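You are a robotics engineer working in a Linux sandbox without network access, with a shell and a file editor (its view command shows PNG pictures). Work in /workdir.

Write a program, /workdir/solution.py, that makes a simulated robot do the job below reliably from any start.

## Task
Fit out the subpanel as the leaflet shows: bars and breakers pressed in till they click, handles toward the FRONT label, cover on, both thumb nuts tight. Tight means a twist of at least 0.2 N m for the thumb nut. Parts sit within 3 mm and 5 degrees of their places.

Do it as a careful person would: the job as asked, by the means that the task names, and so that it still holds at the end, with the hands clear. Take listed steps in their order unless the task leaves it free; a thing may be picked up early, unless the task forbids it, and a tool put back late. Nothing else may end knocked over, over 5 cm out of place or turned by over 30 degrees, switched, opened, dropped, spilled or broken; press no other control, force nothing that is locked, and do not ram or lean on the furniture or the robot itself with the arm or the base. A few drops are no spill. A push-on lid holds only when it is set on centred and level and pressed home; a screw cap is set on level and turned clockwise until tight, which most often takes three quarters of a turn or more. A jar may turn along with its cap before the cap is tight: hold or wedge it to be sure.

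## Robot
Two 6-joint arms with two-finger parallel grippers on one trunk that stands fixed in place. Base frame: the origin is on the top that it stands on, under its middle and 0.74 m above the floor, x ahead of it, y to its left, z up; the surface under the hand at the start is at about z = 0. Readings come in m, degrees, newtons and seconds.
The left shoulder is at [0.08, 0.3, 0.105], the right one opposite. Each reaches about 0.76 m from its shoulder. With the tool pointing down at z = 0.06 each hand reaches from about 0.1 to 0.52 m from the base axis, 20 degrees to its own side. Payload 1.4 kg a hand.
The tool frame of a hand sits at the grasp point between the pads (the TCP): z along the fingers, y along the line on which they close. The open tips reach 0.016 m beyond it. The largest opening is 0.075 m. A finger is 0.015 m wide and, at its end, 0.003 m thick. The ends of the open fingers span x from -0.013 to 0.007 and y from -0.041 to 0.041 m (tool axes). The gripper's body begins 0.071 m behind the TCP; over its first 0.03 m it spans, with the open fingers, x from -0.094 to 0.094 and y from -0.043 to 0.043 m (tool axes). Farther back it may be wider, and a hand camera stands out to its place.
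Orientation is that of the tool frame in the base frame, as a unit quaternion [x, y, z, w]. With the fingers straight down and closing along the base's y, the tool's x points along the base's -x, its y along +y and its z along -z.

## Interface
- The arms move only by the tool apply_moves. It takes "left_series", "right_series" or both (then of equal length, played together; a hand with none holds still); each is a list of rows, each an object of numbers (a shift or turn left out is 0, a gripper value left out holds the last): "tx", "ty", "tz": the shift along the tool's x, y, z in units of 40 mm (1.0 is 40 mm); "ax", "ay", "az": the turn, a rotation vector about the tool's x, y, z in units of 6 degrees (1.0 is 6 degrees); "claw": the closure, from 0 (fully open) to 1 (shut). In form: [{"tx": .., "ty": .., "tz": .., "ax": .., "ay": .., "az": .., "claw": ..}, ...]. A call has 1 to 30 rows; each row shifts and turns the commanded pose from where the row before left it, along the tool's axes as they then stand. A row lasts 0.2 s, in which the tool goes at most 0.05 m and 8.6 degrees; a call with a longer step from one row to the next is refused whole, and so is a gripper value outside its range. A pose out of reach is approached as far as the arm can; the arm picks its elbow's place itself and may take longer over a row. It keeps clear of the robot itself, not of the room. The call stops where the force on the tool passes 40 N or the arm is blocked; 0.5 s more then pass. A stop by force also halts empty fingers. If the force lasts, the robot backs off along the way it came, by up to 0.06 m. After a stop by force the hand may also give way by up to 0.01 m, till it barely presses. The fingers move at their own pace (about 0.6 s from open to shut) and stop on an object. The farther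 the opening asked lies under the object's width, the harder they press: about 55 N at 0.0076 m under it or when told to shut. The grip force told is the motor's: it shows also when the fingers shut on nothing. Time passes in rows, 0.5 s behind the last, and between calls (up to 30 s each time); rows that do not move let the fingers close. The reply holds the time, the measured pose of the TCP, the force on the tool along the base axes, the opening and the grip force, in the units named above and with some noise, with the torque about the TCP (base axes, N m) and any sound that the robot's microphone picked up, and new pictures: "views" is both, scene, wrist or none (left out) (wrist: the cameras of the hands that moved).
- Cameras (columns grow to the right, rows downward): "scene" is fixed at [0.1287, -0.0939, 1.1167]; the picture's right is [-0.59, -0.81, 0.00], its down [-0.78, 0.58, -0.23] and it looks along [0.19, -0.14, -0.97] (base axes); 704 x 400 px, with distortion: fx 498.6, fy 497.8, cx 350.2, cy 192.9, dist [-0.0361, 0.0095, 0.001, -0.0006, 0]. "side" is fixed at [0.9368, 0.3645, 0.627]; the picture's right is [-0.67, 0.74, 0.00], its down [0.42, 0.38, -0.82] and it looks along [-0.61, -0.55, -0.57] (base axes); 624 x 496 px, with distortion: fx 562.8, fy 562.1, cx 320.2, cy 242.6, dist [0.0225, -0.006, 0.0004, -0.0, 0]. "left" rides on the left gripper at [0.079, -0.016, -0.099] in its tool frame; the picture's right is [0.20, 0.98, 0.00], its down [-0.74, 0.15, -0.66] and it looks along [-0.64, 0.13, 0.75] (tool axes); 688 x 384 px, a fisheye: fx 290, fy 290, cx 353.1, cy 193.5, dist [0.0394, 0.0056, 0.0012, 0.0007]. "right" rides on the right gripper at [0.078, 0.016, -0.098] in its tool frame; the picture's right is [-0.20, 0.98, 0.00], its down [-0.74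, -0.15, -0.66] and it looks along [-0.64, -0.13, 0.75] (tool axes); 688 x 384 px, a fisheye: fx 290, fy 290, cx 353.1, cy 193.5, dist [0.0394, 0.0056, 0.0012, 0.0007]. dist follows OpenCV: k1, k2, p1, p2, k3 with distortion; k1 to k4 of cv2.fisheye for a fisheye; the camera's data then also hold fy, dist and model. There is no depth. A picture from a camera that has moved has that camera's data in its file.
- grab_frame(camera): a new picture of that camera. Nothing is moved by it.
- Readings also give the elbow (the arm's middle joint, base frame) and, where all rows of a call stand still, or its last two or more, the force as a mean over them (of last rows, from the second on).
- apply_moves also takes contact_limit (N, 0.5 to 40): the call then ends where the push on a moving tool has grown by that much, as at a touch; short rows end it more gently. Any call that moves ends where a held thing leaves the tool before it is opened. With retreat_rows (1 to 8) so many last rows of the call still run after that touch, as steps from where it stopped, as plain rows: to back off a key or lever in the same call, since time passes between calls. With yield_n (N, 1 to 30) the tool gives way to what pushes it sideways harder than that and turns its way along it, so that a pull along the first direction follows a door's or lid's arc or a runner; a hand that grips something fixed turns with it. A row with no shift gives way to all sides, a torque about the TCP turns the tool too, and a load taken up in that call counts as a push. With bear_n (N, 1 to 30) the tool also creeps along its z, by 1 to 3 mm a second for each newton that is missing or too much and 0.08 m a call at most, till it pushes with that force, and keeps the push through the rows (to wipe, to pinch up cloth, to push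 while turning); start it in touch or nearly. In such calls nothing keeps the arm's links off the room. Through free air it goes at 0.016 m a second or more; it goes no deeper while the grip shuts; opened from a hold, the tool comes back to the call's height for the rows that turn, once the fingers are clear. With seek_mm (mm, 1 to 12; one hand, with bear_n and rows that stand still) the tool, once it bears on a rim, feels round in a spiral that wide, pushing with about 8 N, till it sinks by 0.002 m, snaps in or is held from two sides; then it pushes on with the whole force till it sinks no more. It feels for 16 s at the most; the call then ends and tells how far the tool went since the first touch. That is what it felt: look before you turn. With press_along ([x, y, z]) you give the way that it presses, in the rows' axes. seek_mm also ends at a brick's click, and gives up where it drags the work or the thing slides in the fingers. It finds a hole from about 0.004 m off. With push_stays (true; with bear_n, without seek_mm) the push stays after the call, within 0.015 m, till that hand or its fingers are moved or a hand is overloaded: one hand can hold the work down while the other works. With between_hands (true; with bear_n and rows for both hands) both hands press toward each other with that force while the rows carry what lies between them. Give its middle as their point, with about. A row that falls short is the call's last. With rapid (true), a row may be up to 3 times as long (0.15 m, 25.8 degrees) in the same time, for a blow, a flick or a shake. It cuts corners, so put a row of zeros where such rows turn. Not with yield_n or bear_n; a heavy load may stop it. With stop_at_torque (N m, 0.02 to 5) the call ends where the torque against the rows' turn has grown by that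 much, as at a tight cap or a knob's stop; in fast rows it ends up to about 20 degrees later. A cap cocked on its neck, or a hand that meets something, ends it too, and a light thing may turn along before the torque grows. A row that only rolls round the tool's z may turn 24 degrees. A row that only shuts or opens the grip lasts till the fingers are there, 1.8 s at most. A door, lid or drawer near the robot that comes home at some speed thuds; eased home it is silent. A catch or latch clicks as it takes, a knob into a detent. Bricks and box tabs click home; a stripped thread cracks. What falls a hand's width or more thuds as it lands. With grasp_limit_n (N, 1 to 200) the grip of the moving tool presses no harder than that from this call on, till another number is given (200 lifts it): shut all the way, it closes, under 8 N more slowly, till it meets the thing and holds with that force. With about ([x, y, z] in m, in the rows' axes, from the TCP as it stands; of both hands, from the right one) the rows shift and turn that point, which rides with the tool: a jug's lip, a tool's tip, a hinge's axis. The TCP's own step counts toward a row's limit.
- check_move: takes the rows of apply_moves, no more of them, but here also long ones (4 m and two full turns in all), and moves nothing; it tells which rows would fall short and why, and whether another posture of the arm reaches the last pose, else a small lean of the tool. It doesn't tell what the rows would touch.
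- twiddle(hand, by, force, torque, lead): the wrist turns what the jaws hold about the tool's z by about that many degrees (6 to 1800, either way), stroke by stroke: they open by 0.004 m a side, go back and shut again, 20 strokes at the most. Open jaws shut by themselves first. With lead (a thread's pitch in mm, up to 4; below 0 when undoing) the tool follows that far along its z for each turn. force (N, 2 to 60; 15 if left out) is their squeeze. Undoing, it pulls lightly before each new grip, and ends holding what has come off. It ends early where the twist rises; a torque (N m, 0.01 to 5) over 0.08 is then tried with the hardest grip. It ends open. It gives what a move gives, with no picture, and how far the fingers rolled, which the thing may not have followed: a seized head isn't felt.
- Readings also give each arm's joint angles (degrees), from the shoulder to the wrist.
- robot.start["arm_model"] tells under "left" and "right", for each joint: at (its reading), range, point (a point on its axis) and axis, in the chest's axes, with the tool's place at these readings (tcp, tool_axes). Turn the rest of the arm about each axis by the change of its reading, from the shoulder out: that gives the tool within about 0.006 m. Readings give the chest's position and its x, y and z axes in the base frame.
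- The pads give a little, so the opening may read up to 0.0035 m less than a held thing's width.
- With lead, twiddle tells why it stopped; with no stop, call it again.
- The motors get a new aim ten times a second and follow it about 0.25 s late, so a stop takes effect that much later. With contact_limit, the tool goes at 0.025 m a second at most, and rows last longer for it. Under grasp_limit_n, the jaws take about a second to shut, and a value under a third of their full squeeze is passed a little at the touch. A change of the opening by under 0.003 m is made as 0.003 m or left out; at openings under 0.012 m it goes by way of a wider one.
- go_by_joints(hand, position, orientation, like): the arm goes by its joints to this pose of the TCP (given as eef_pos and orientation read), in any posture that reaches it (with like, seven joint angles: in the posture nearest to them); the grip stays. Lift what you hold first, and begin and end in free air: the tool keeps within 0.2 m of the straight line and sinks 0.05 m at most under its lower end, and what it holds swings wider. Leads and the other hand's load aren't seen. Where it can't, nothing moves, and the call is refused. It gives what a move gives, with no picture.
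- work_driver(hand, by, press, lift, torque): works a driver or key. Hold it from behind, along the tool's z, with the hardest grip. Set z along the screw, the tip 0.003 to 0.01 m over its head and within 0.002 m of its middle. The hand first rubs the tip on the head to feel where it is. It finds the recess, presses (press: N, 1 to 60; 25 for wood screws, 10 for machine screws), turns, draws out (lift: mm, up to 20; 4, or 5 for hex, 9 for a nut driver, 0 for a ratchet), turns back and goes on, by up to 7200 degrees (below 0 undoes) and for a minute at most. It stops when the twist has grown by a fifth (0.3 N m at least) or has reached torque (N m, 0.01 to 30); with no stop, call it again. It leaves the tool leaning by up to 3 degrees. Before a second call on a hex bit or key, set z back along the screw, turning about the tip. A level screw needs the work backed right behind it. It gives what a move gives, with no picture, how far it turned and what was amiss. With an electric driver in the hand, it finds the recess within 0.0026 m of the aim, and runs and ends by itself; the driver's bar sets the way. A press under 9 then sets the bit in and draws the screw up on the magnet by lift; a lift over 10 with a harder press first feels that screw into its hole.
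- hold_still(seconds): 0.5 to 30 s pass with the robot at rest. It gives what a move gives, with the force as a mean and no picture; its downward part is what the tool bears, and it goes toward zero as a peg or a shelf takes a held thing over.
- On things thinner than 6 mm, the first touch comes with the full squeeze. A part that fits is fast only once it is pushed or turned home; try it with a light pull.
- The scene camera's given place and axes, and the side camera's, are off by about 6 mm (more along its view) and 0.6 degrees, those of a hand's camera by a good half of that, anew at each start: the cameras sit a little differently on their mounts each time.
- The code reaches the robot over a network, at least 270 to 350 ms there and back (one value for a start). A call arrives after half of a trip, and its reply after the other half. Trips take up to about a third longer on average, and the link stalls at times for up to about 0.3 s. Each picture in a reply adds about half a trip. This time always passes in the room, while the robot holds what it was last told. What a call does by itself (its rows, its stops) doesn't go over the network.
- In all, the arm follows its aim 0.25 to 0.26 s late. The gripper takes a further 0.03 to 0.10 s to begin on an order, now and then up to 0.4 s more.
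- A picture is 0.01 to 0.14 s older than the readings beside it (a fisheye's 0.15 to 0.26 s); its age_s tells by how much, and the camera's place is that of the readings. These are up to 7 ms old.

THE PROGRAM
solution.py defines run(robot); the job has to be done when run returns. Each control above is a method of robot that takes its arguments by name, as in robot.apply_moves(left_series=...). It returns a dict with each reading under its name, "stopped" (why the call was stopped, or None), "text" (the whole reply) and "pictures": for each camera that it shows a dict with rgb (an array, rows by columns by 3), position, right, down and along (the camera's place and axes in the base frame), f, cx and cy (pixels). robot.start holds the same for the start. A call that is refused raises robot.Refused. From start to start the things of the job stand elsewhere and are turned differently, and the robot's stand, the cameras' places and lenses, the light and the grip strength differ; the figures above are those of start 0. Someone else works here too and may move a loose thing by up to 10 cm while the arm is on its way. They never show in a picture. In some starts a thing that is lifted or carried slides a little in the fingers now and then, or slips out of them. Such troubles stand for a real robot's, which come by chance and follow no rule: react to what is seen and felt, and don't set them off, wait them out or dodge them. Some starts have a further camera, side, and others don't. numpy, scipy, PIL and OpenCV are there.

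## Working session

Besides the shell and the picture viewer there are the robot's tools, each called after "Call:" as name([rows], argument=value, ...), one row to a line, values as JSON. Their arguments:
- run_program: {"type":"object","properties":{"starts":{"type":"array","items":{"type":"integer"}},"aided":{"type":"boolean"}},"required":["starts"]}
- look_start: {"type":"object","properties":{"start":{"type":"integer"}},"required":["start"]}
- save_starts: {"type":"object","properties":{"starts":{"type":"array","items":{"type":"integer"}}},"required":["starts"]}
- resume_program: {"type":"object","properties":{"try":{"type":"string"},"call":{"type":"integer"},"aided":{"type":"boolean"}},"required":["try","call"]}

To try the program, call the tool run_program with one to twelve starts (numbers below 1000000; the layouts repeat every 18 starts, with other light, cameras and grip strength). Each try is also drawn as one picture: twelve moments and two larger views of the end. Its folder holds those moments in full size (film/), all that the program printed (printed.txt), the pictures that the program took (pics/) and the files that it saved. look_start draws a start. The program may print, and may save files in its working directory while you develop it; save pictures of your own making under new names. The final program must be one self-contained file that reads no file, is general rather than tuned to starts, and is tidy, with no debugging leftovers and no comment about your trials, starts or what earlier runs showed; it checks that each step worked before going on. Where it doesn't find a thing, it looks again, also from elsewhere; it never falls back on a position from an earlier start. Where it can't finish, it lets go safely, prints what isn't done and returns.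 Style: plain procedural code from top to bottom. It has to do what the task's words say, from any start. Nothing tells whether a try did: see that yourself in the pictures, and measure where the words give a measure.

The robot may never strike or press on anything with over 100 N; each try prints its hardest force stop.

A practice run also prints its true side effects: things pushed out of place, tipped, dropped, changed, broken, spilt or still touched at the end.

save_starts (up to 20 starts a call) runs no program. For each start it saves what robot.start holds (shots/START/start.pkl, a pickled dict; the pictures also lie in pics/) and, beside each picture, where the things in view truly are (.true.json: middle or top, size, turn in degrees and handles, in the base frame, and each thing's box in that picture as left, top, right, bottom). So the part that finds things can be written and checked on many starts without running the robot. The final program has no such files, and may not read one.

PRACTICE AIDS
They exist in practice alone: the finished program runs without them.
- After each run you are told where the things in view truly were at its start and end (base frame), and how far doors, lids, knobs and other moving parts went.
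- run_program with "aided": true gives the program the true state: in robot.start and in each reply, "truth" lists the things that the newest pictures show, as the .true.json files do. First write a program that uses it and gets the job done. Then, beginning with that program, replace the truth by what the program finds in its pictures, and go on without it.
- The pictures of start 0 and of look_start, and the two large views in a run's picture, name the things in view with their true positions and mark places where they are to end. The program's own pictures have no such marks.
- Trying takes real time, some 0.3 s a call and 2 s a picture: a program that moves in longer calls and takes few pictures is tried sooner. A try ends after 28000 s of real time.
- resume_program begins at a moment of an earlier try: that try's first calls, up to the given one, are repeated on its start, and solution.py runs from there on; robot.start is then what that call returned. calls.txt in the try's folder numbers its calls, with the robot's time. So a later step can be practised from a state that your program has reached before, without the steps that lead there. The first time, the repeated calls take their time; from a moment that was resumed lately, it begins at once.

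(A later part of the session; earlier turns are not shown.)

```bash
cd /workdir; cat src/80_*.py
```

```text
# ---------------------------------------------------------------- picking up and setting down

FULL_GRIP = 200


def refute(thing):
    """Give up a thing that is not as it seemed, and be slower to believe in its like at that place."""
    room["refuted"].append((thing["kind"], where(thing)[:2, 3]))
    lose(thing)


def confirm(robot, arm, wanted):
    """Look, and make sure that these things are where they are thought to be."""
    for _ in range(2):
        picture, fits = look(robot, arm, wanted)
        strays = [thing for thing, fit in zip(wanted, fits) if not (fit and fit["good"])]
        if not strays:
            return picture
    if strays[0] is enclosure():
        room["surveyed"] = False
    elif not is_held(strays[0]) and not strays[0]["seated"]:
        refute(strays[0])
    raise Setback(f"the {strays[0]['kind']} part is not seen where it should be")


def settle_on(robot, arm, goal):
    """Go down the last stretch to a pose. If the arm comes to rest off it, go down again and allow for that."""
    aim = goal
    for attempt in range(3):
        glide(robot, arm, aim, 0.006, load=UNLOADED)
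        miss = (where(arm) - goal)[:3, 3]
        if norm(miss) > 0.012:
            break
        if norm(miss / (0.0035, 0.0035, 0.0035 if miss[Z] < 0 else 0.002)) < 1 + attempt / 2:
            return
        aim = shift(*-0.8 * miss) @ aim
        if norm(miss[:2]) > 0.0025 or miss[Z] < 0:
            hover(robot, arm, aim, 0.012)
    raise Setback("the fingers did not get round the part")


def close_on(robot, arm, part, grasp):
    """Shut the fingers on a part, which centres it between them, and check by their opening that they have it."""
    send(robot, arm, [], claw=1.0, still=2, grasp_limit_n=FULL_GRIP)
    if not -0.005 < arm["width"] - grasp["width"] < 0.004:
        refute(part)
        raise Setback(f"the fingers did not close on the {part['kind']} part as they should")
    twist = to_twist(inv(where(arm) @ PINCH) @ where(part) @ grasp["pose"] @ PINCH)
    pose = PINCH @ from_twist(twist * (1, 0, 1, not is_thin(grasp), 1, 0)) @ inv(grasp["pose"] @ PINCH)
    part["taken from"] = where(part)
    reset_frame(part, arm, pose, about_tcp(pose, 1.5, 0.4, 1.5, 1.5 + abs(np.degrees(twist[3])) / 3, 2, 0.4))
    arm.update(holds=part, grasp=grasp, latched=False)


def open_up(robot, arm, gap, parent=None):
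    """Let go; the part then rests on the table, or in its parent."""
    part, arm["holds"] = arm["holds"], None
    reset_frame(part, parent, inv(where(parent)) @ where(part), spread(1.5, 1.5, 1.5, 1.5, 1.5, 1.5))
    send(robot, arm, [], claw=claw_for(arm["width"] + gap), still=2, grasp_limit_n=FULL_GRIP)


def recognise(picture, camera, part):
    """Make sure, from close by, of a breaker's colour and of the way its handle points."""
    kind, turn = identify(compare(picture, camera, [part]), part["kind"], relative(part, camera)[0])
    if (kind, turn) != (part["kind"], 0):
        pose = where(part) @ spin(Z, turn)
        part.update(kind=kind, shape=SHAPES[kind])
        reset_frame(part, None, pose, on_table(pose, 3, 3))
        raise Setback("a breaker is not of the colour, or not the way round, that it seemed")


def pick(robot, plan):
    """Fetch a part as planned, looking at it from above, from near by and in the fingers."""
    arm, part, grasp = plan["arm"], plan["part"], plan["grasp"]
    part["failures"].append((arm["hand"], grasp["number"]))
    take_turn(robot, arm)
    goal = where(part) @ plan["approach"]
    clear = -headroom(widen(height_map(), 0.012), goal[None], hand_points(arm["hand"], grasp["opening"]))[0] + 0.012
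    travel(robot, arm, goal, max(clear, 0.045), claw=claw_for(grasp["opening"]), grasp_limit_n=FULL_GRIP)
    picture = confirm(robot, arm, [part])
    if part["kind"] in PAINT:
        recognise(picture, cameras[arm["hand"]], part)
    top_side = where(part)[:3, Z] * (1, 1, 0)  # a part that lies is come at from here, clear of its shoulders
    top_side -= goal[:3, Y] * (top_side @ goal[:3, Y])
    for rise in (0.04, 0.018, 0.018, 0.018)[int(clear < 0.06):]:
        hover(robot, arm, shift(*0.01 * top_side) @ where(part) @ plan["approach"], rise)
        confirm(robot, arm, [part])
        if rise < 0.02 and norm((where(arm) - where(part) @ plan["approach"])[:2, 3] - 0.01 * top_side[:2]) < 0.005:
            break
    settle_on(robot, arm, where(part) @ plan["approach"])
    close_on(robot, arm, part, grasp)
    lift(robot, arm, 0.03)
    look(robot, arm, [part])
    part["failures"].clear()


def hover(robot, arm, goal, rise):
    """Move the tool straight to so much above a pose."""
    joints = raised(arm, goal, rise)
    if joints is None:
        raise Setback("a pose is out of reach")
    move(robot, arm, joints, 0.012)


def rest_on_table(part):
    """Take it that a part which was let go has settled into the stance nearest to its pose."""
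    pose = where(part)
    stance = max(STANCES[part["kind"]], key=lambda s: s[Z, :3] @ pose[Z, :3])
    pose = levelled(pose, stance)
    reset_frame(part, None, pose, on_table(pose, 2, 0.01 if is_round(part["kind"], pose) else 3))


def set_down(robot, arm, pose):
    """Set the held part on the table in this pose and check that it stays so."""
    part = arm["holds"]
    room["shunned"].append(pose[:2, 3])
    travel(robot, arm, pose @ inv(part["pose"]), 0.025)
    look(robot, arm, [part])
    glide(robot, arm, shift(z=0.006) @ pose @ inv(part["pose"]), 0.008)
    glide(robot, arm, pose @ inv(part["pose"]), 0.004, load=2.5 * DOWNWARD)
    move(robot, arm, arm["joints"], load=UNLOADED)
    open_up(robot, arm, 0.018)
    rest_on_table(part)
    lift(robot, arm, 0.04)
    room["shunned"].pop()
    confirm(robot, arm, [part])


# ---------------------------------------------------------------- fitting the parts in

def tool_for(arm, pose):
    """The tool's pose, or poses, that give the held part this pose in the enclosure."""
    return where(enclosure()) @ pose @ inv(arm["holds"]["pose"])


def offset_from(part, pose):
    """The twist from a pose in the enclosure to a part, in the enclosure's axes."""
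    at = shift(*pose[:3, 3])
    return to_twist(inv(where(enclosure()) @ at) @ where(part) @ inv(pose) @ at)


def line_up(robot, arm, pose, rises, tolerance):
    """Bring the held part down over a pose in the enclosure, looking at both at each of these heights."""
    part = arm["holds"]
    travel(robot, arm, tool_for(arm, pose), rises[0])
    confirm(robot, arm, [part, enclosure()])
    for higher, rise in zip(rises, rises[1:]):
        for attempt in range(4):
            if attempt:
                glide(robot, arm, tool_for(arm, shift(z=min(higher, rise + 0.012)) @ pose), 0.008)
            goal = tool_for(arm, shift(z=rise) @ pose)
            stopped = glide(robot, arm, goal, 0.005, contact_limit=22)["stopped"]
            if stopped or (where(arm) - goal)[Z, 3] > 0.007 or apart(where(arm), goal)[0] > 0.015:
                raise Setback(f"something is in the way of the {part['kind']} part")
            confirm(robot, arm, [part, enclosure()])
            miss = offset_from(part, shift(z=rise) @ pose)
            if norm(miss[:2]) + part["shape"]["radius"] * abs(miss[5]) / 2 < tolerance * (1 + attempt / 3):
                break


def bear_on(robot, arm, poses, force, point=(0, 0, 0), step=0.005):
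    """Take the held part through poses in the enclosure while a point of it pushes with a force along its axes."""
    poses = np.reshape(poses, (-1, 4, 4))
    tools, base = tool_for(arm, poses), where(enclosure())
    force = np.tile(base[:3, :3] @ force, (len(poses), 1))
    levers = transform(base @ poses, [point])[:, 0] - tools[:, :3, 3]
    return move(robot, arm, joints_for(arm, tools), step, load=np.c_[force, np.cross(levers, force)], still=1)


def press_home(robot, arm, tool, forces):
    """Push down at a pose of the tool, harder and harder, till a click is heard."""
    for force in forces:
        if arm["latched"] or move(robot, arm, joints_for(arm, tool), 0.006, load=force * DOWNWARD, still=1)["stopped"]:
            break
    move(robot, arm, joints_for(arm, tool), 0.008, load=3 * DOWNWARD)


def fit_breaker(robot, arm, goal):
    """Set a breaker on its blade, then press on its shoulders: fingers that still held it could lever it off again."""
    part, pose = arm["holds"], goal["pose"]
    line_up(robot, arm, goal["aside"] @ pose, (0.075, 0.06, 0.02), 0.0014)
    glide(robot, arm, tool_for(arm, goal["aside"] @ pose), 0.004, load=UNLOADED)
    for force in (4, 9, 14):
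        bear_on(robot, arm, pose, (0, 0, -force))
        if offset_from(part, pose)[Z] < 0.0025:
            break
    else:
        raise Setback(f"the {part['kind']} breaker does not go onto its blade")
    bear_on(robot, arm, pose, (0, 0, -1))
    flip = 180 * (part["pose"][Y, Y] < 0)
    open_up(robot, arm, 0.008, enclosure())
    tool = where(enclosure()) @ pose @ shift(z=0.04 + FINGERTIP) @ spin(Z, flip) @ DOWN
    glide(robot, arm, tool, 0.004, load=UNLOADED)
    press_home(robot, arm, tool, (14, 22, 29, 36, 42, 48))


def fit_bar(robot, arm, goal):
    """The pockets leave no play, so one corner goes in first, is slid against their walls, and the rest follows."""
    pitch, roll, corner = BAR_PITCH, BAR_ROLL, transform(goal["turn"], BAR_CORNER * goal["corner"])
    line_up(robot, arm, tipped(goal, pitch, roll, (0.0035, 0.003, 0)), (0.04, 0.02, 0.009), 0.0015)
    glide(robot, arm, tool_for(arm, tipped(goal, pitch, roll, (0.0035, 0.003, 0.0015))), 0.004, load=UNLOADED)
    stages = [([tipped(goal, pitch, roll, (0, 0.003, 0.002))], (4, 0, 1), corner),
              ([tipped(goal, pitch, roll, (0, 0.001, 0.001))], (2, 3.5, 3), corner),
              ([tipped(goal, pitch * k / 3, roll, (0, 0.001, 0.001)) for k in (2, 1, 0)], (3, 2.5, 3), corner / 2),
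              ([tipped(goal, 0, roll * k / 3) for k in (3, 2, 1, 0)], (1, 1.5, 6), (0, 0, 0))]
    for poses, force, point in stages:
        bear_on(robot, arm, poses, force * (goal["corner"] - (0, 0, 1)), point)
    press_home(robot, arm, tool_for(arm, goal["pose"]), (10, 16, 24))
    if not arm["latched"]:
        raise Setback(f"the {arm['holds']['kind']} bar did not click in")
    open_up(robot, arm, 0.009, enclosure())


def fit_cover(robot, arm, goal):
    """Lower the cover over the studs and the breakers' noses, rocking it a little so that it doesn't jam."""
    part, pose = arm["holds"], goal["aside"] @ goal["pose"]
    line_up(robot, arm, pose, (0.05, 0.036, 0.02), 0.001)
    glide(robot, arm, tool_for(arm, shift(z=0.008) @ pose), 0.004, load=UNLOADED)
    rocking = [shift(z=0.004) @ pose @ spin(X, a) @ spin(Y, b / 2) @ spin(Z, (a + b) / 3) for a, b in circle(2, 6)]
    bear_on(robot, arm, [*rocking, *rocking, goal["pose"]], (0, 0, -3))
    if offset_from(part, goal["pose"])[Z] > 0.006:
        raise Setback("the cover does not go over its studs")
    move(robot, arm, arm["joints"], load=UNLOADED)
    open_up(robot, arm, 0.013, enclosure())
    reset_frame(part, enclosure(), goal["pose"], spread(1, 1, 1, 0.5, 0.3, 0.3))


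def joined(shape, part, pose):
    """A shape with a part built into it."""
    return assemble(shape["solids"] + [solid(1000 * transform(pose, s["points"]), s["colour"]) for s in part["solids"]])


def fit_in(robot, arm, goal):
    """Put the held part into its seat, let go, and look whether it sits there."""
    part, seat, pose = arm["holds"], goal["seat"], goal["pose"]
    {"cover": fit_cover, "brass": fit_bar, "silver": fit_bar}.get(seat["kind"], fit_breaker)(robot, arm, goal)
    lift(robot, arm, 0.04)
    look(robot, arm, [part, enclosure()])
    miss = offset_from(part, pose)
    astray = max(norm(miss[:3]) / 0.003, part["shape"]["radius"] * norm(miss[3:]) / 0.004) > 1
    if astray if seat["kind"] == "cover" else not arm["latched"]:
        raise Setback(f"the {part['kind']} part does not sit in its place")
    SHAPES["enclosure"] = joined(SHAPES["enclosure"], part["shape"], pose)
    seat.update(part=part, done=True)
    part["seated"] = True
    if seat["kind"] != "cover":
        enclosure()["shape"] = SHAPES["enclosure"]
        things[:] = [thing for thing in things if thing is not part]


# ---------------------------------------------------------------- the thumb nuts

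NUT_GRASP = GRASPS["nut"][0]
NUT_PERCH = 0.0065  # how high over its seat a nut rests before its thread has taken


def around_stud(arm, seat, start, end):
    """Joint readings that roll the fingers round a nut, clockwise from above, between two angles of the last joint."""
    axis = where(enclosure()) @ shift(*seat["pose"][:2, 3], seat["part"]["pose"][Z, 3])
    joints = joints_for(arm, axis @ spin(Z, np.arange(360.0, -360, -4)) @ NUT_GRASP["pose"])
    within = room_in_joints(joints) > 1
    if not within.any():
        raise Setback("a nut is out of reach")
    first = np.where(within, np.abs(joints[:, 5] - start), np.inf)[:90].argmin()
    return joints[first:first + max(np.argmax((joints[first:, 5] > end) | ~within[first:]), 1)]


def start_nut(robot, arm, goal):
    """Set the held nut on its stud, give it a first turn, and try with a light pull that it has taken."""
    nut, seat, pose = arm["holds"], goal["seat"], goal["aside"] @ goal["pose"]
    perched = shift(z=NUT_PERCH) @ pose
    line_up(robot, arm, pose, (0.045, 0.028, 0.016), 0.001)
    glide(robot, arm, tool_for(arm, shift(z=-0.001) @ perched), 0.004, load=UNLOADED)
    bear_on(robot, arm, perched, (0, 0, -4))
    bear_on(robot, arm, perched @ spin(Z, -np.arange(0.0, 121, 5)), (0, 0, -5), step=0.03)
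    bear_on(robot, arm, shift(z=0.004) @ perched @ spin(Z, -120), (0, 0, 3))
    miss = offset_from(nut, goal["pose"])
    if miss[Z] > NUT_PERCH + 0.003:
        raise Setback("the nut did not take on its stud")
    move(robot, arm, arm["joints"], load=UNLOADED)
    open_up(robot, arm, 0.012, enclosure())
    reset_frame(nut, enclosure(), seat["pose"] @ shift(z=miss[Z]), spread(0.3, 0.3, 1, 0.3, 0.3, 0.01))
    nut["seated"], seat["part"] = True, nut


def return_to_nut(robot, seat):
    """Bring the open fingers of the better placed arm round a nut that is on its stud. Returns that arm."""
    nut = seat["part"]
    arm = min(arms.values(), key=lambda a: abs(norm(where(nut)[:2, 3] - shoulder(a["hand"])[:2]) - 0.27))
    take_turn(robot, arm)
    for rise in (0.04, 0.018):
        goal = tool_at(arm, around_stud(arm, seat, 0, 0)[0])
        travel(robot, arm, goal, rise, claw=claw_for(0.04), grasp_limit_n=FULL_GRIP)
        confirm(robot, arm, [nut, enclosure()])
    settle_on(robot, arm, tool_at(arm, around_stud(arm, seat, 0, 0)[0]))
    return arm


def twist_tight(robot, arm, stroke):
    """Go through a stroke in small steps, and tell whether the twist has grown to well over what counts as tight."""
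    twists = [0.0]
    for joints in stroke:
        reply = move(robot, arm, joints, 0.01, load=2 * DOWNWARD, still=2)
        twists.append(reply[arm["hand"] + "_wrist_torque"][Z])
        if min(twists[-2:]) > 0.42 or min(twists[-5:]) > 0.3:
            return True
    return False


def tighten(robot, arm, seat):
    """Run a nut down its stud with a light grip, stroke by stroke; once it resists, twist it on with a hard one."""
    nut, resists = seat["part"], False
    for _ in range(30):
        move(robot, arm, around_stud(arm, seat, -100, arm["joints"][5])[::-1], 0.03)
        loosen(nut, spread(0.1, 0.1, 0.8, 0.1, 0.1, 0.01))
        confirm(robot, arm, [nut])
        stroke = around_stud(arm, seat, -100, 90)
        send(robot, arm, [], claw=1.0, still=1, grasp_limit_n=FULL_GRIP if resists else 12)
        if resists:
            seat["done"] = twist_tight(robot, arm, stroke[1:13]) and offset_from(nut, seat["pose"])[Z] < 0.002
            resists = False
        else:
            resists = bool(move(robot, arm, stroke, 0.03, load=2 * DOWNWARD, stop_at_torque=0.12)["stopped"])
        if resists or seat["done"]:
            move(robot, arm, arm["joints"], load=UNLOADED)
        send(robot, arm, [], claw=claw_for(0.037), still=2, grasp_limit_n=FULL_GRIP)
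        if seat["done"]:
            lift(robot, arm, 0.03)
            return
    raise Setback("a nut does not get tight")
```

```bash
cd /workdir; cat src/90_*.py src/75_*.py
```

```text
# ---------------------------------------------------------------- the job

PATIENCE = 14  # moves in a row that may pass without a part getting into its seat


def next_plan():
    """A plan for a part that is due or, if no hand can get at one, for a part that stands in the way; or None."""
    due = [part for part in loose_parts() if is_due(part)]
    others = [part for part in loose_parts() if not is_due(part) and part["kind"] != "cover"]
    near = [part for part in others if any(apart(where(part), where(d))[0] < 0.11 for d in due)]
    return choose_plan(due) or choose_plan(near)


def deliver(robot, arm):
    """Take the held part to its seat, or set it down so that it is easier to fetch for that."""
    goal = choose_goal(arm)
    if not goal["seat"]:
        set_down(robot, arm, goal["pose"])
        return
    tries = len(goal["seat"]["failures"])
    goal["aside"] = shift(*circle(0.001 * (tries > 1), 7)[3 * tries % 7])  # in case the camera keeps erring one way
    goal["seat"]["failures"].append((arm["hand"], grasp_in_use(arm)["number"]))
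    if goal["seat"]["kind"] == "nut":
        start_nut(robot, arm, goal)
        tighten(robot, arm, goal["seat"])
    else:
        fit_in(robot, arm, goal)


def advance(robot):
    """Do the next thing that the job needs."""
    if not room["surveyed"] or not enclosure():
        survey(robot)
    if not enclosure():
        raise Setback("the enclosure is not found")
    loose_nuts = [seat for seat in seats if seat["part"] and not seat["done"]]
    if loose_nuts:
        tighten(robot, return_to_nut(robot, loose_nuts[0]), loose_nuts[0])
        return
    if not any(arm["holds"] for arm in arms.values()):
        plan = next_plan()
        if plan is None:
            for part in loose_parts():
                part["lost"] = is_due(part)
            room["surveyed"] = False
            raise Setback("no part that is due is found within reach")
        pick(robot, plan)
    deliver(robot, next(arm for arm in arms.values() if arm["holds"]))


def draw_back(robot):
    """Get the hands clear of whatever they were working on."""
    for arm in arms.values():
        if not is_parked(arm):
            move(robot, arm, arm["joints"], load=UNLOADED)
            if not arm["holds"]:
                send(robot, arm, [], claw=claw_for(arm["width"] + 0.012), still=2, grasp_limit_n=FULL_GRIP)
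            lift(robot, arm, max(0.02, 0.13 - where(arm)[Z, 3]))
            if arm["holds"]:
                look(robot, arm, [arm["holds"]])


def attempt(robot, action, *arguments):
    """Carry out an action and tell whether it went through."""
    try:
        action(robot, *arguments)
    except (Setback, robot.Refused) as trouble:
        print("Setback:", trouble)
        return False
    return True


def work(robot):
    idle = 0
    while idle < PATIENCE and not all(seat["done"] for seat in seats):
        done = sum(seat["done"] for seat in seats)
        if not attempt(robot, advance):
            attempt(robot, draw_back)
        idle = 0 if sum(seat["done"] for seat in seats) > done else idle + 1


def run(robot):
    set_up(robot.start)
    seats[:] = list_seats()
    room["fixed"] = np.full(MAP_SIZE, UNSEEN_HEIGHT, np.float32)
    for hand, arm in arms.items():
        sight(robot.start["pictures"][hand], cameras[hand], arm)
    work(robot)
    for arm in arms.values():
        if arm["holds"]:
            attempt(robot, set_down, arm, arm["holds"]["taken from"])
        attempt(robot, park, arm)
    undone = [seat["kind"] for seat in seats if not seat["done"]]
    print("Not done: " + ", ".join(undone) if undone else "The subpanel is fitted out.")
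# ---------------------------------------------------------------- planning
# A part goes to its seat at once where one grasp suits both ends. Else it is first set down, turned,
# tipped up or nearer, as often as it takes.

BAR_CORNER = np.array([0.04, 0.0049, 0.0])
BAR_PITCH, BAR_ROLL = 7, 20
SKEWS = np.array([0.0, -6, 6, -12, 12, -18, 18])
PINCH = shift(z=0.011)  # where the fingertips bear, in the tool frame
STOP_COST = 1.2


def is_due(part):
    """Whether a part belongs to the leaflet's first unfinished step."""
    step = min(seat["step"] for seat in seats if not seat["done"])
    return any(seat["kind"] == part["kind"] and seat["step"] == step for seat in seats)


def tipped(goal, pitch, roll, inset=(0, 0, 0), yaw=0.0):
    """A bar's pose in the enclosure, tipped up about its leading corner, which lies so far inside and above its place."""
    signs = goal["corner"]
    corner = BAR_CORNER * signs
    return (goal["seat"]["pose"] @ shift(*corner + np.multiply(inset, (0, 0, 1) - signs))
            @ spin(Z, yaw * signs[X] * signs[Y]) @ spin(Y, pitch * signs[X]) @ spin(X, -roll * signs[Y])
            @ shift(*-corner) @ goal["turn"])


def way_in(goal):
    """Poses in the enclosure through which a part has to pass."""
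    pose, kind = goal["pose"], goal["seat"]["kind"]
    if kind in BARS:
        return [pose, *(tipped(goal, BAR_PITCH, BAR_ROLL, (0.003, 0.003, rise)) for rise in (0, 0.02))]
    if kind == "nut":
        return [shift(z=0.025) @ pose, pose @ spin(Z, -120)]
    return [pose, shift(z=0.06 if kind in PAINT else 0.03) @ pose]


def seat_goals(part):
    """The open seats for a part, each with every turn in which it may sit there.

    A bar may go in with either end first; the signs of its leading corner say which. That corner faces the breakers.
    """
    turns = {"nut": range(0, 360, 30), "brass": (0, 180), "silver": (0, 180)}.get(part["kind"], (0,))
    if part["kind"] == "cover":
        turns = (180 * ((inv(where(enclosure())) @ where(part))[X, X] < 0),)
    return [{"seat": seat, "turn": spin(Z, turn), "pose": seat["pose"] @ spin(Z, turn),
             "corner": np.array([end, -np.sign(seat["pose"][Y, 3]), 0.0])}
            for seat in seats if seat["kind"] == part["kind"] and not seat["part"]
            for turn in turns for end in ((1, -1) if part["kind"] in BARS else (1,))]


def resting_places(part):
    """Poses in which a part could be set down: on free spots among places where things have been seen to stand."""
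    ground = np.array(room["ground"] + [shoulder(hand)[:2] for hand in SIDE])
    table = widen(draw_blocks([np.c_[ground, np.ones(len(ground))]]), 0.03) > 0
    clearance = cv2.distanceTransform((table & (height_map(part) == 0)).astype(np.uint8), cv2.DIST_L2, 5) * CELL
    spots = places_around((0.33, 0), (0.2, 0.7), 0.01)
    reach = np.min([norm(spots - shoulder(hand)[:2], axis=1) for hand in SIDE], 0)
    merits = np.minimum(clearance[cells(spots)], 0.09) - norm(spots - where(part)[:2, 3], axis=1) / 20
    merits[(clearance[cells(spots)] < part["shape"]["radius"] + 0.008) | (reach < 0.15) | (reach > 0.45)] = -1
    for other in loose_parts():
        merits[(norm(spots - where(other)[:2, 3], axis=1) < 0.13) & is_due(other) & (not is_due(part))] = -1
    for spot in room["shunned"]:
        merits[norm(spots - spot, axis=1) < 0.04] = -1
    chosen = []
    while len(chosen) < 30 and merits.max() > -1:
        chosen.append(spots[merits.argmax()])
        merits[norm(spots - chosen[-1], axis=1) < 0.045] = -1
    return np.array([shift(*spot) @ spin(Z, yaw) @ stance for spot in chosen for yaw in range(0, 360, 20)
                     for stance in STANCES[part["kind"]]]).reshape(-1, 4, 4)


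def obstacles(part):
    """Height maps with ever wider margins, each with the cost of cutting into it."""
    heights = height_map(part)
    maps = [(widen(heights, margin), price) for margin, price in ((0.003, np.inf), (0.007, 0.8), (0.014, 0.3))]
    return maps + [(widen(heights * (heights > 0.2), 0.04), 2.0)]


def tool_costs(arm, poses, points, maps, elbow_room=0.015):
    """What it costs to have the hand at these poses: more where it is cramped, infinite where it can't be."""
    costs = np.where(np.abs(poses[:, Z, Y]) < 0.35, np.arccos(np.clip(-poses[:, Z, Z], -1, 1)) / 2, np.inf)
    costs[poses[:, Z, 3] + (poses[:, Z, :3] @ points.T).min(1) < 0.001] = np.inf
    fine = np.flatnonzero(np.isfinite(costs))
    if len(fine):
        joints = joints_for(arm, poses[fine])
        spare = room_in_joints(joints)
        costs[fine] += np.where(spare > 1.5, 0.008 * np.maximum(12 - spare, 0) ** 2, np.inf)
        fine, joints = fine[spare > 1.5], joints[spare > 1.5]
        spare = self_clearance(arm, joints, points) - elbow_room
        costs[fine] += np.where(spare > 0, 70 * np.maximum(0.02 - spare, 0), np.inf)
        for heights, price in maps:
            gaps = np.minimum(headroom(heights, poses[fine], points), arm_headroom(arm, joints, heights))
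            costs[fine[gaps < 0.001]] += price
    return costs


def table_costs(arm, grasp, poses, maps):
    """What it costs to take up or set down a part at each of these poses with a grasp."""
    tools, points = poses @ grasp["pose"], hand_points(arm["hand"], grasp["opening"])
    return tool_costs(arm, tools.reshape(-1, 4, 4), points, maps).reshape(tools.shape[:-2])


def seat_costs(arm, grasp, goals, maps):
    """What it costs to put a part into each of these seats with a grasp."""
    if not grasp["final"] or not goals:
        return np.full(len(goals), np.inf)
    poses = where(enclosure()) @ np.array([way_in(goal) for goal in goals])
    points = hand_points(arm["hand"], grasp["width"])
    costs = tool_costs(arm, poses.reshape(-1, 4, 4) @ grasp["pose"], points[points[:, Z] < -0.03], maps, -0.005)
    reach = norm(poses[:, 0, :2, 3] - shoulder(arm["hand"])[:2], axis=1)
    tried = [penalty(goal["seat"], arm, grasp) for goal in goals]
    return costs.reshape(len(goals), -1).max(1) + 2 * np.abs(reach - 0.25) + tried + 1.5 * grasp["steep"]


def penalty(subject, arm, grasp):
    """What speaks against an arm and a grasp, where they have failed with this part or seat before."""
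    return sum(0.3 * (hand == arm["hand"]) * (1 + 2 * (number == grasp["number"])) for hand, number in subject["failures"])


def skewed(grasp):
    """The grasp, and the same with the fingers leaning sideways, which reaches farther."""
    return grasp["pose"] @ PINCH @ spin(X, SKEWS) @ shift(z=-np.abs(SKEWS) * 1e-4) @ inv(PINCH)


def is_thin(grasp):
    """Whether shutting the fingers rolls a part into line with them."""
    return grasp["width"] < 0.02


def leaning(part, poses, lean):
    """Poses on the table in which a part is tipped by so much, and drops back when it is let go."""
    poses = poses @ shift(*part["shape"]["middle"]) @ spin(Y, lean) @ shift(*-part["shape"]["middle"])
    return shift(z=-transform(poses, part["shape"]["points"])[..., Z].min(-1)) @ poses


def prospects(part, maps, at_once):
    """What is left to do with a part: from each way of holding it, with or without a stop, and from each stop.

    The hand can't turn a nut by a whole quarter on the table, so a nut may be let go a little short of its stance.
    """
    goals = seat_goals(part)
    ways = [(arm, grasp) for arm in arms.values() for grasp in GRASPS[part["kind"]] if grasp["final"] or not at_once]
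    places = np.zeros((0, 4, 4)) if at_once else resting_places(part)
    leans = np.array([0, -15, 15] if part["kind"] == "nut" else [0])
    stops = np.concatenate([leaning(part, places, lean) for lean in leans])
    resting = np.array([table_costs(arm, grasp, stops, maps) for arm, grasp in ways])
    onward = seating = np.array([seat_costs(arm, grasp, goals, maps).min(initial=np.inf) for arm, grasp in ways])
    for _ in range(4):
        from_places = (resting[:, :len(places)] + onward[:, None]).min(0)
        from_stops = (STOP_COST + from_places + np.abs(leans)[:, None] / 30).ravel()
        stopping = (resting + from_stops).min(1, initial=np.inf)
        onward = np.minimum(seating, stopping)
    return {"ways": ways, "seating": seating, "stopping": stopping, "stops": stops, "from stops": from_stops}


def plan_for(part, at_once):
    """The cheapest way to begin with a part: its arm, its grasp, how the fingers lean and, for a nut, from which side."""
    maps = obstacles(part)
    ahead = prospects(part, maps, at_once)
    sides = spin(Z, np.arange(0.0, 360, 15 if part["kind"] == "nut" else 360))
    totals = []
    for (arm, grasp), seating, stopping in zip(ahead["ways"], ahead["seating"], ahead["stopping"]):
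        straight = (is_thin(grasp) | (np.abs(SKEWS) < 10)) & is_due(part)
        taking = table_costs(arm, {**grasp, "pose": skewed(grasp)}, where(part) @ sides[:, None], maps)
        totals.append(taking + np.abs(SKEWS) / 12 + penalty(part, arm, grasp) + 0.3 * is_parked(arm)
                      + np.where(straight, min(seating, stopping), stopping))
    way, side, skew = np.unravel_index(np.argmin(totals), np.shape(totals))
    arm, grasp = ahead["ways"][way]
    return {"cost": np.min(totals), "part": part, "arm": arm, "grasp": grasp, "approach": skewed(grasp)[skew],
            "side": sides[side]}


def makeshift_plan(part):
    """For a part so hemmed in that no grasp fits: one that is shifted, leaned and narrowed till it all but does."""
    random, shape = np.random.default_rng(len(part["failures"]) + len(room["refuted"])), part["shape"]
    maps = obstacles(part)
    ahead, heights, plans = prospects(part, maps, at_once=False), height_map(part), []
    for ((arm, grasp), stopping), play in itertools.product(zip(ahead["ways"], ahead["stopping"]), (0.008, 0.012, 0.017)):
        changes = random.normal(size=(4, 200)) * random.random(200)
        x, z, tilt, skew = changes * np.c_[[shape["radius"] / 2, shape["radius"] / 3, 20, 35 if is_thin(grasp) else 12]]
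        pinches = grasp["pose"] @ PINCH @ shift(x, 0, z) @ spin(Y, tilt)
        pads = transform(pinches, np.outer((-1, 1), (0, grasp["width"] / 2 - 0.003, 0)))
        poses = (pinches @ spin(X, skew) @ inv(PINCH))
        grasp = {**grasp, "opening": min(grasp["width"] + play, 0.075)}
        points, hold = hand_points(arm["hand"], grasp["opening"]), depths_inside(shape, pads).min(1)
        costs = tool_costs(arm, where(part) @ poses, points, maps[2:]) + np.where(hold > -0.001, -400 * np.minimum(hold, 0.003), np.inf)
        for k in np.flatnonzero(np.isfinite(costs + stopping)):
            tool = where(part) @ poses[k, None]
            gaps = [min(headroom(h, tool, points)[0], 0.002) for h in (heights, maps[0][0])]
            clear = -depths_inside(shape, transform(poses[k], points)).max()
            if clear > 0.004 and gaps[0] > -0.004:
                cost = (costs[k] + norm(changes[:, k]) / 2 + stopping / 4 + penalty(part, arm, grasp)
                        - 500 * gaps[0] - 100 * max(gaps[1], -0.015) - 300 * min(clear, 0.008))
                plans.append({"cost": cost, "part": part, "arm": arm, "grasp": grasp, "approach": poses[k], "side": np.eye(4)})
    return min(plans, key=lambda plan: plan["cost"], default=None)


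def choose_plan(parts):
    """The plan to follow next for one of these parts; None if no hand can get at any of them."""
    for at_once, limit in ((True, STOP_COST + 0.3), (False, np.inf)):
        best = min((plan_for(part, at_once) for part in parts), key=lambda plan: plan["cost"], default=None)
        if best and best["cost"] < limit:
            return best
    return None


def grasp_in_use(arm):
    """The grasp as the part truly lies in the fingers; it is final only if it is close to one that is."""
    pose = inv(arm["holds"]["pose"])
    misses = [np.hypot(*np.divide(apart(pose, grasp["pose"]), (0.008, 14))) for grasp in GRASPS[arm["holds"]["kind"]]]
    nearest = GRASPS[arm["holds"]["kind"]][np.argmin(misses)]
    return {**nearest, "pose": pose, "final": nearest["final"] and min(misses) < 1}


def choose_goal(arm):
    """Where to take the held part: a seat with its turn, or else a pose on the table."""
    part, grasp = arm["holds"], grasp_in_use(arm)
    goals, maps = seat_goals(part) if is_due(part) else [], obstacles(part)
    costs = seat_costs(arm, grasp, goals, maps)
    if costs.min(initial=np.inf) > STOP_COST:
        ahead = prospects(part, maps, at_once=False)
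        goals += [{"seat": None, "pose": stop} for stop in ahead["stops"]]
        costs = np.r_[costs, table_costs(arm, grasp, ahead["stops"], maps) + np.minimum(ahead["from stops"], 50)]
    return goals[costs.argmin()] if np.isfinite(costs.min(initial=np.inf)) else {"seat": None, "pose": part["taken from"]}
```

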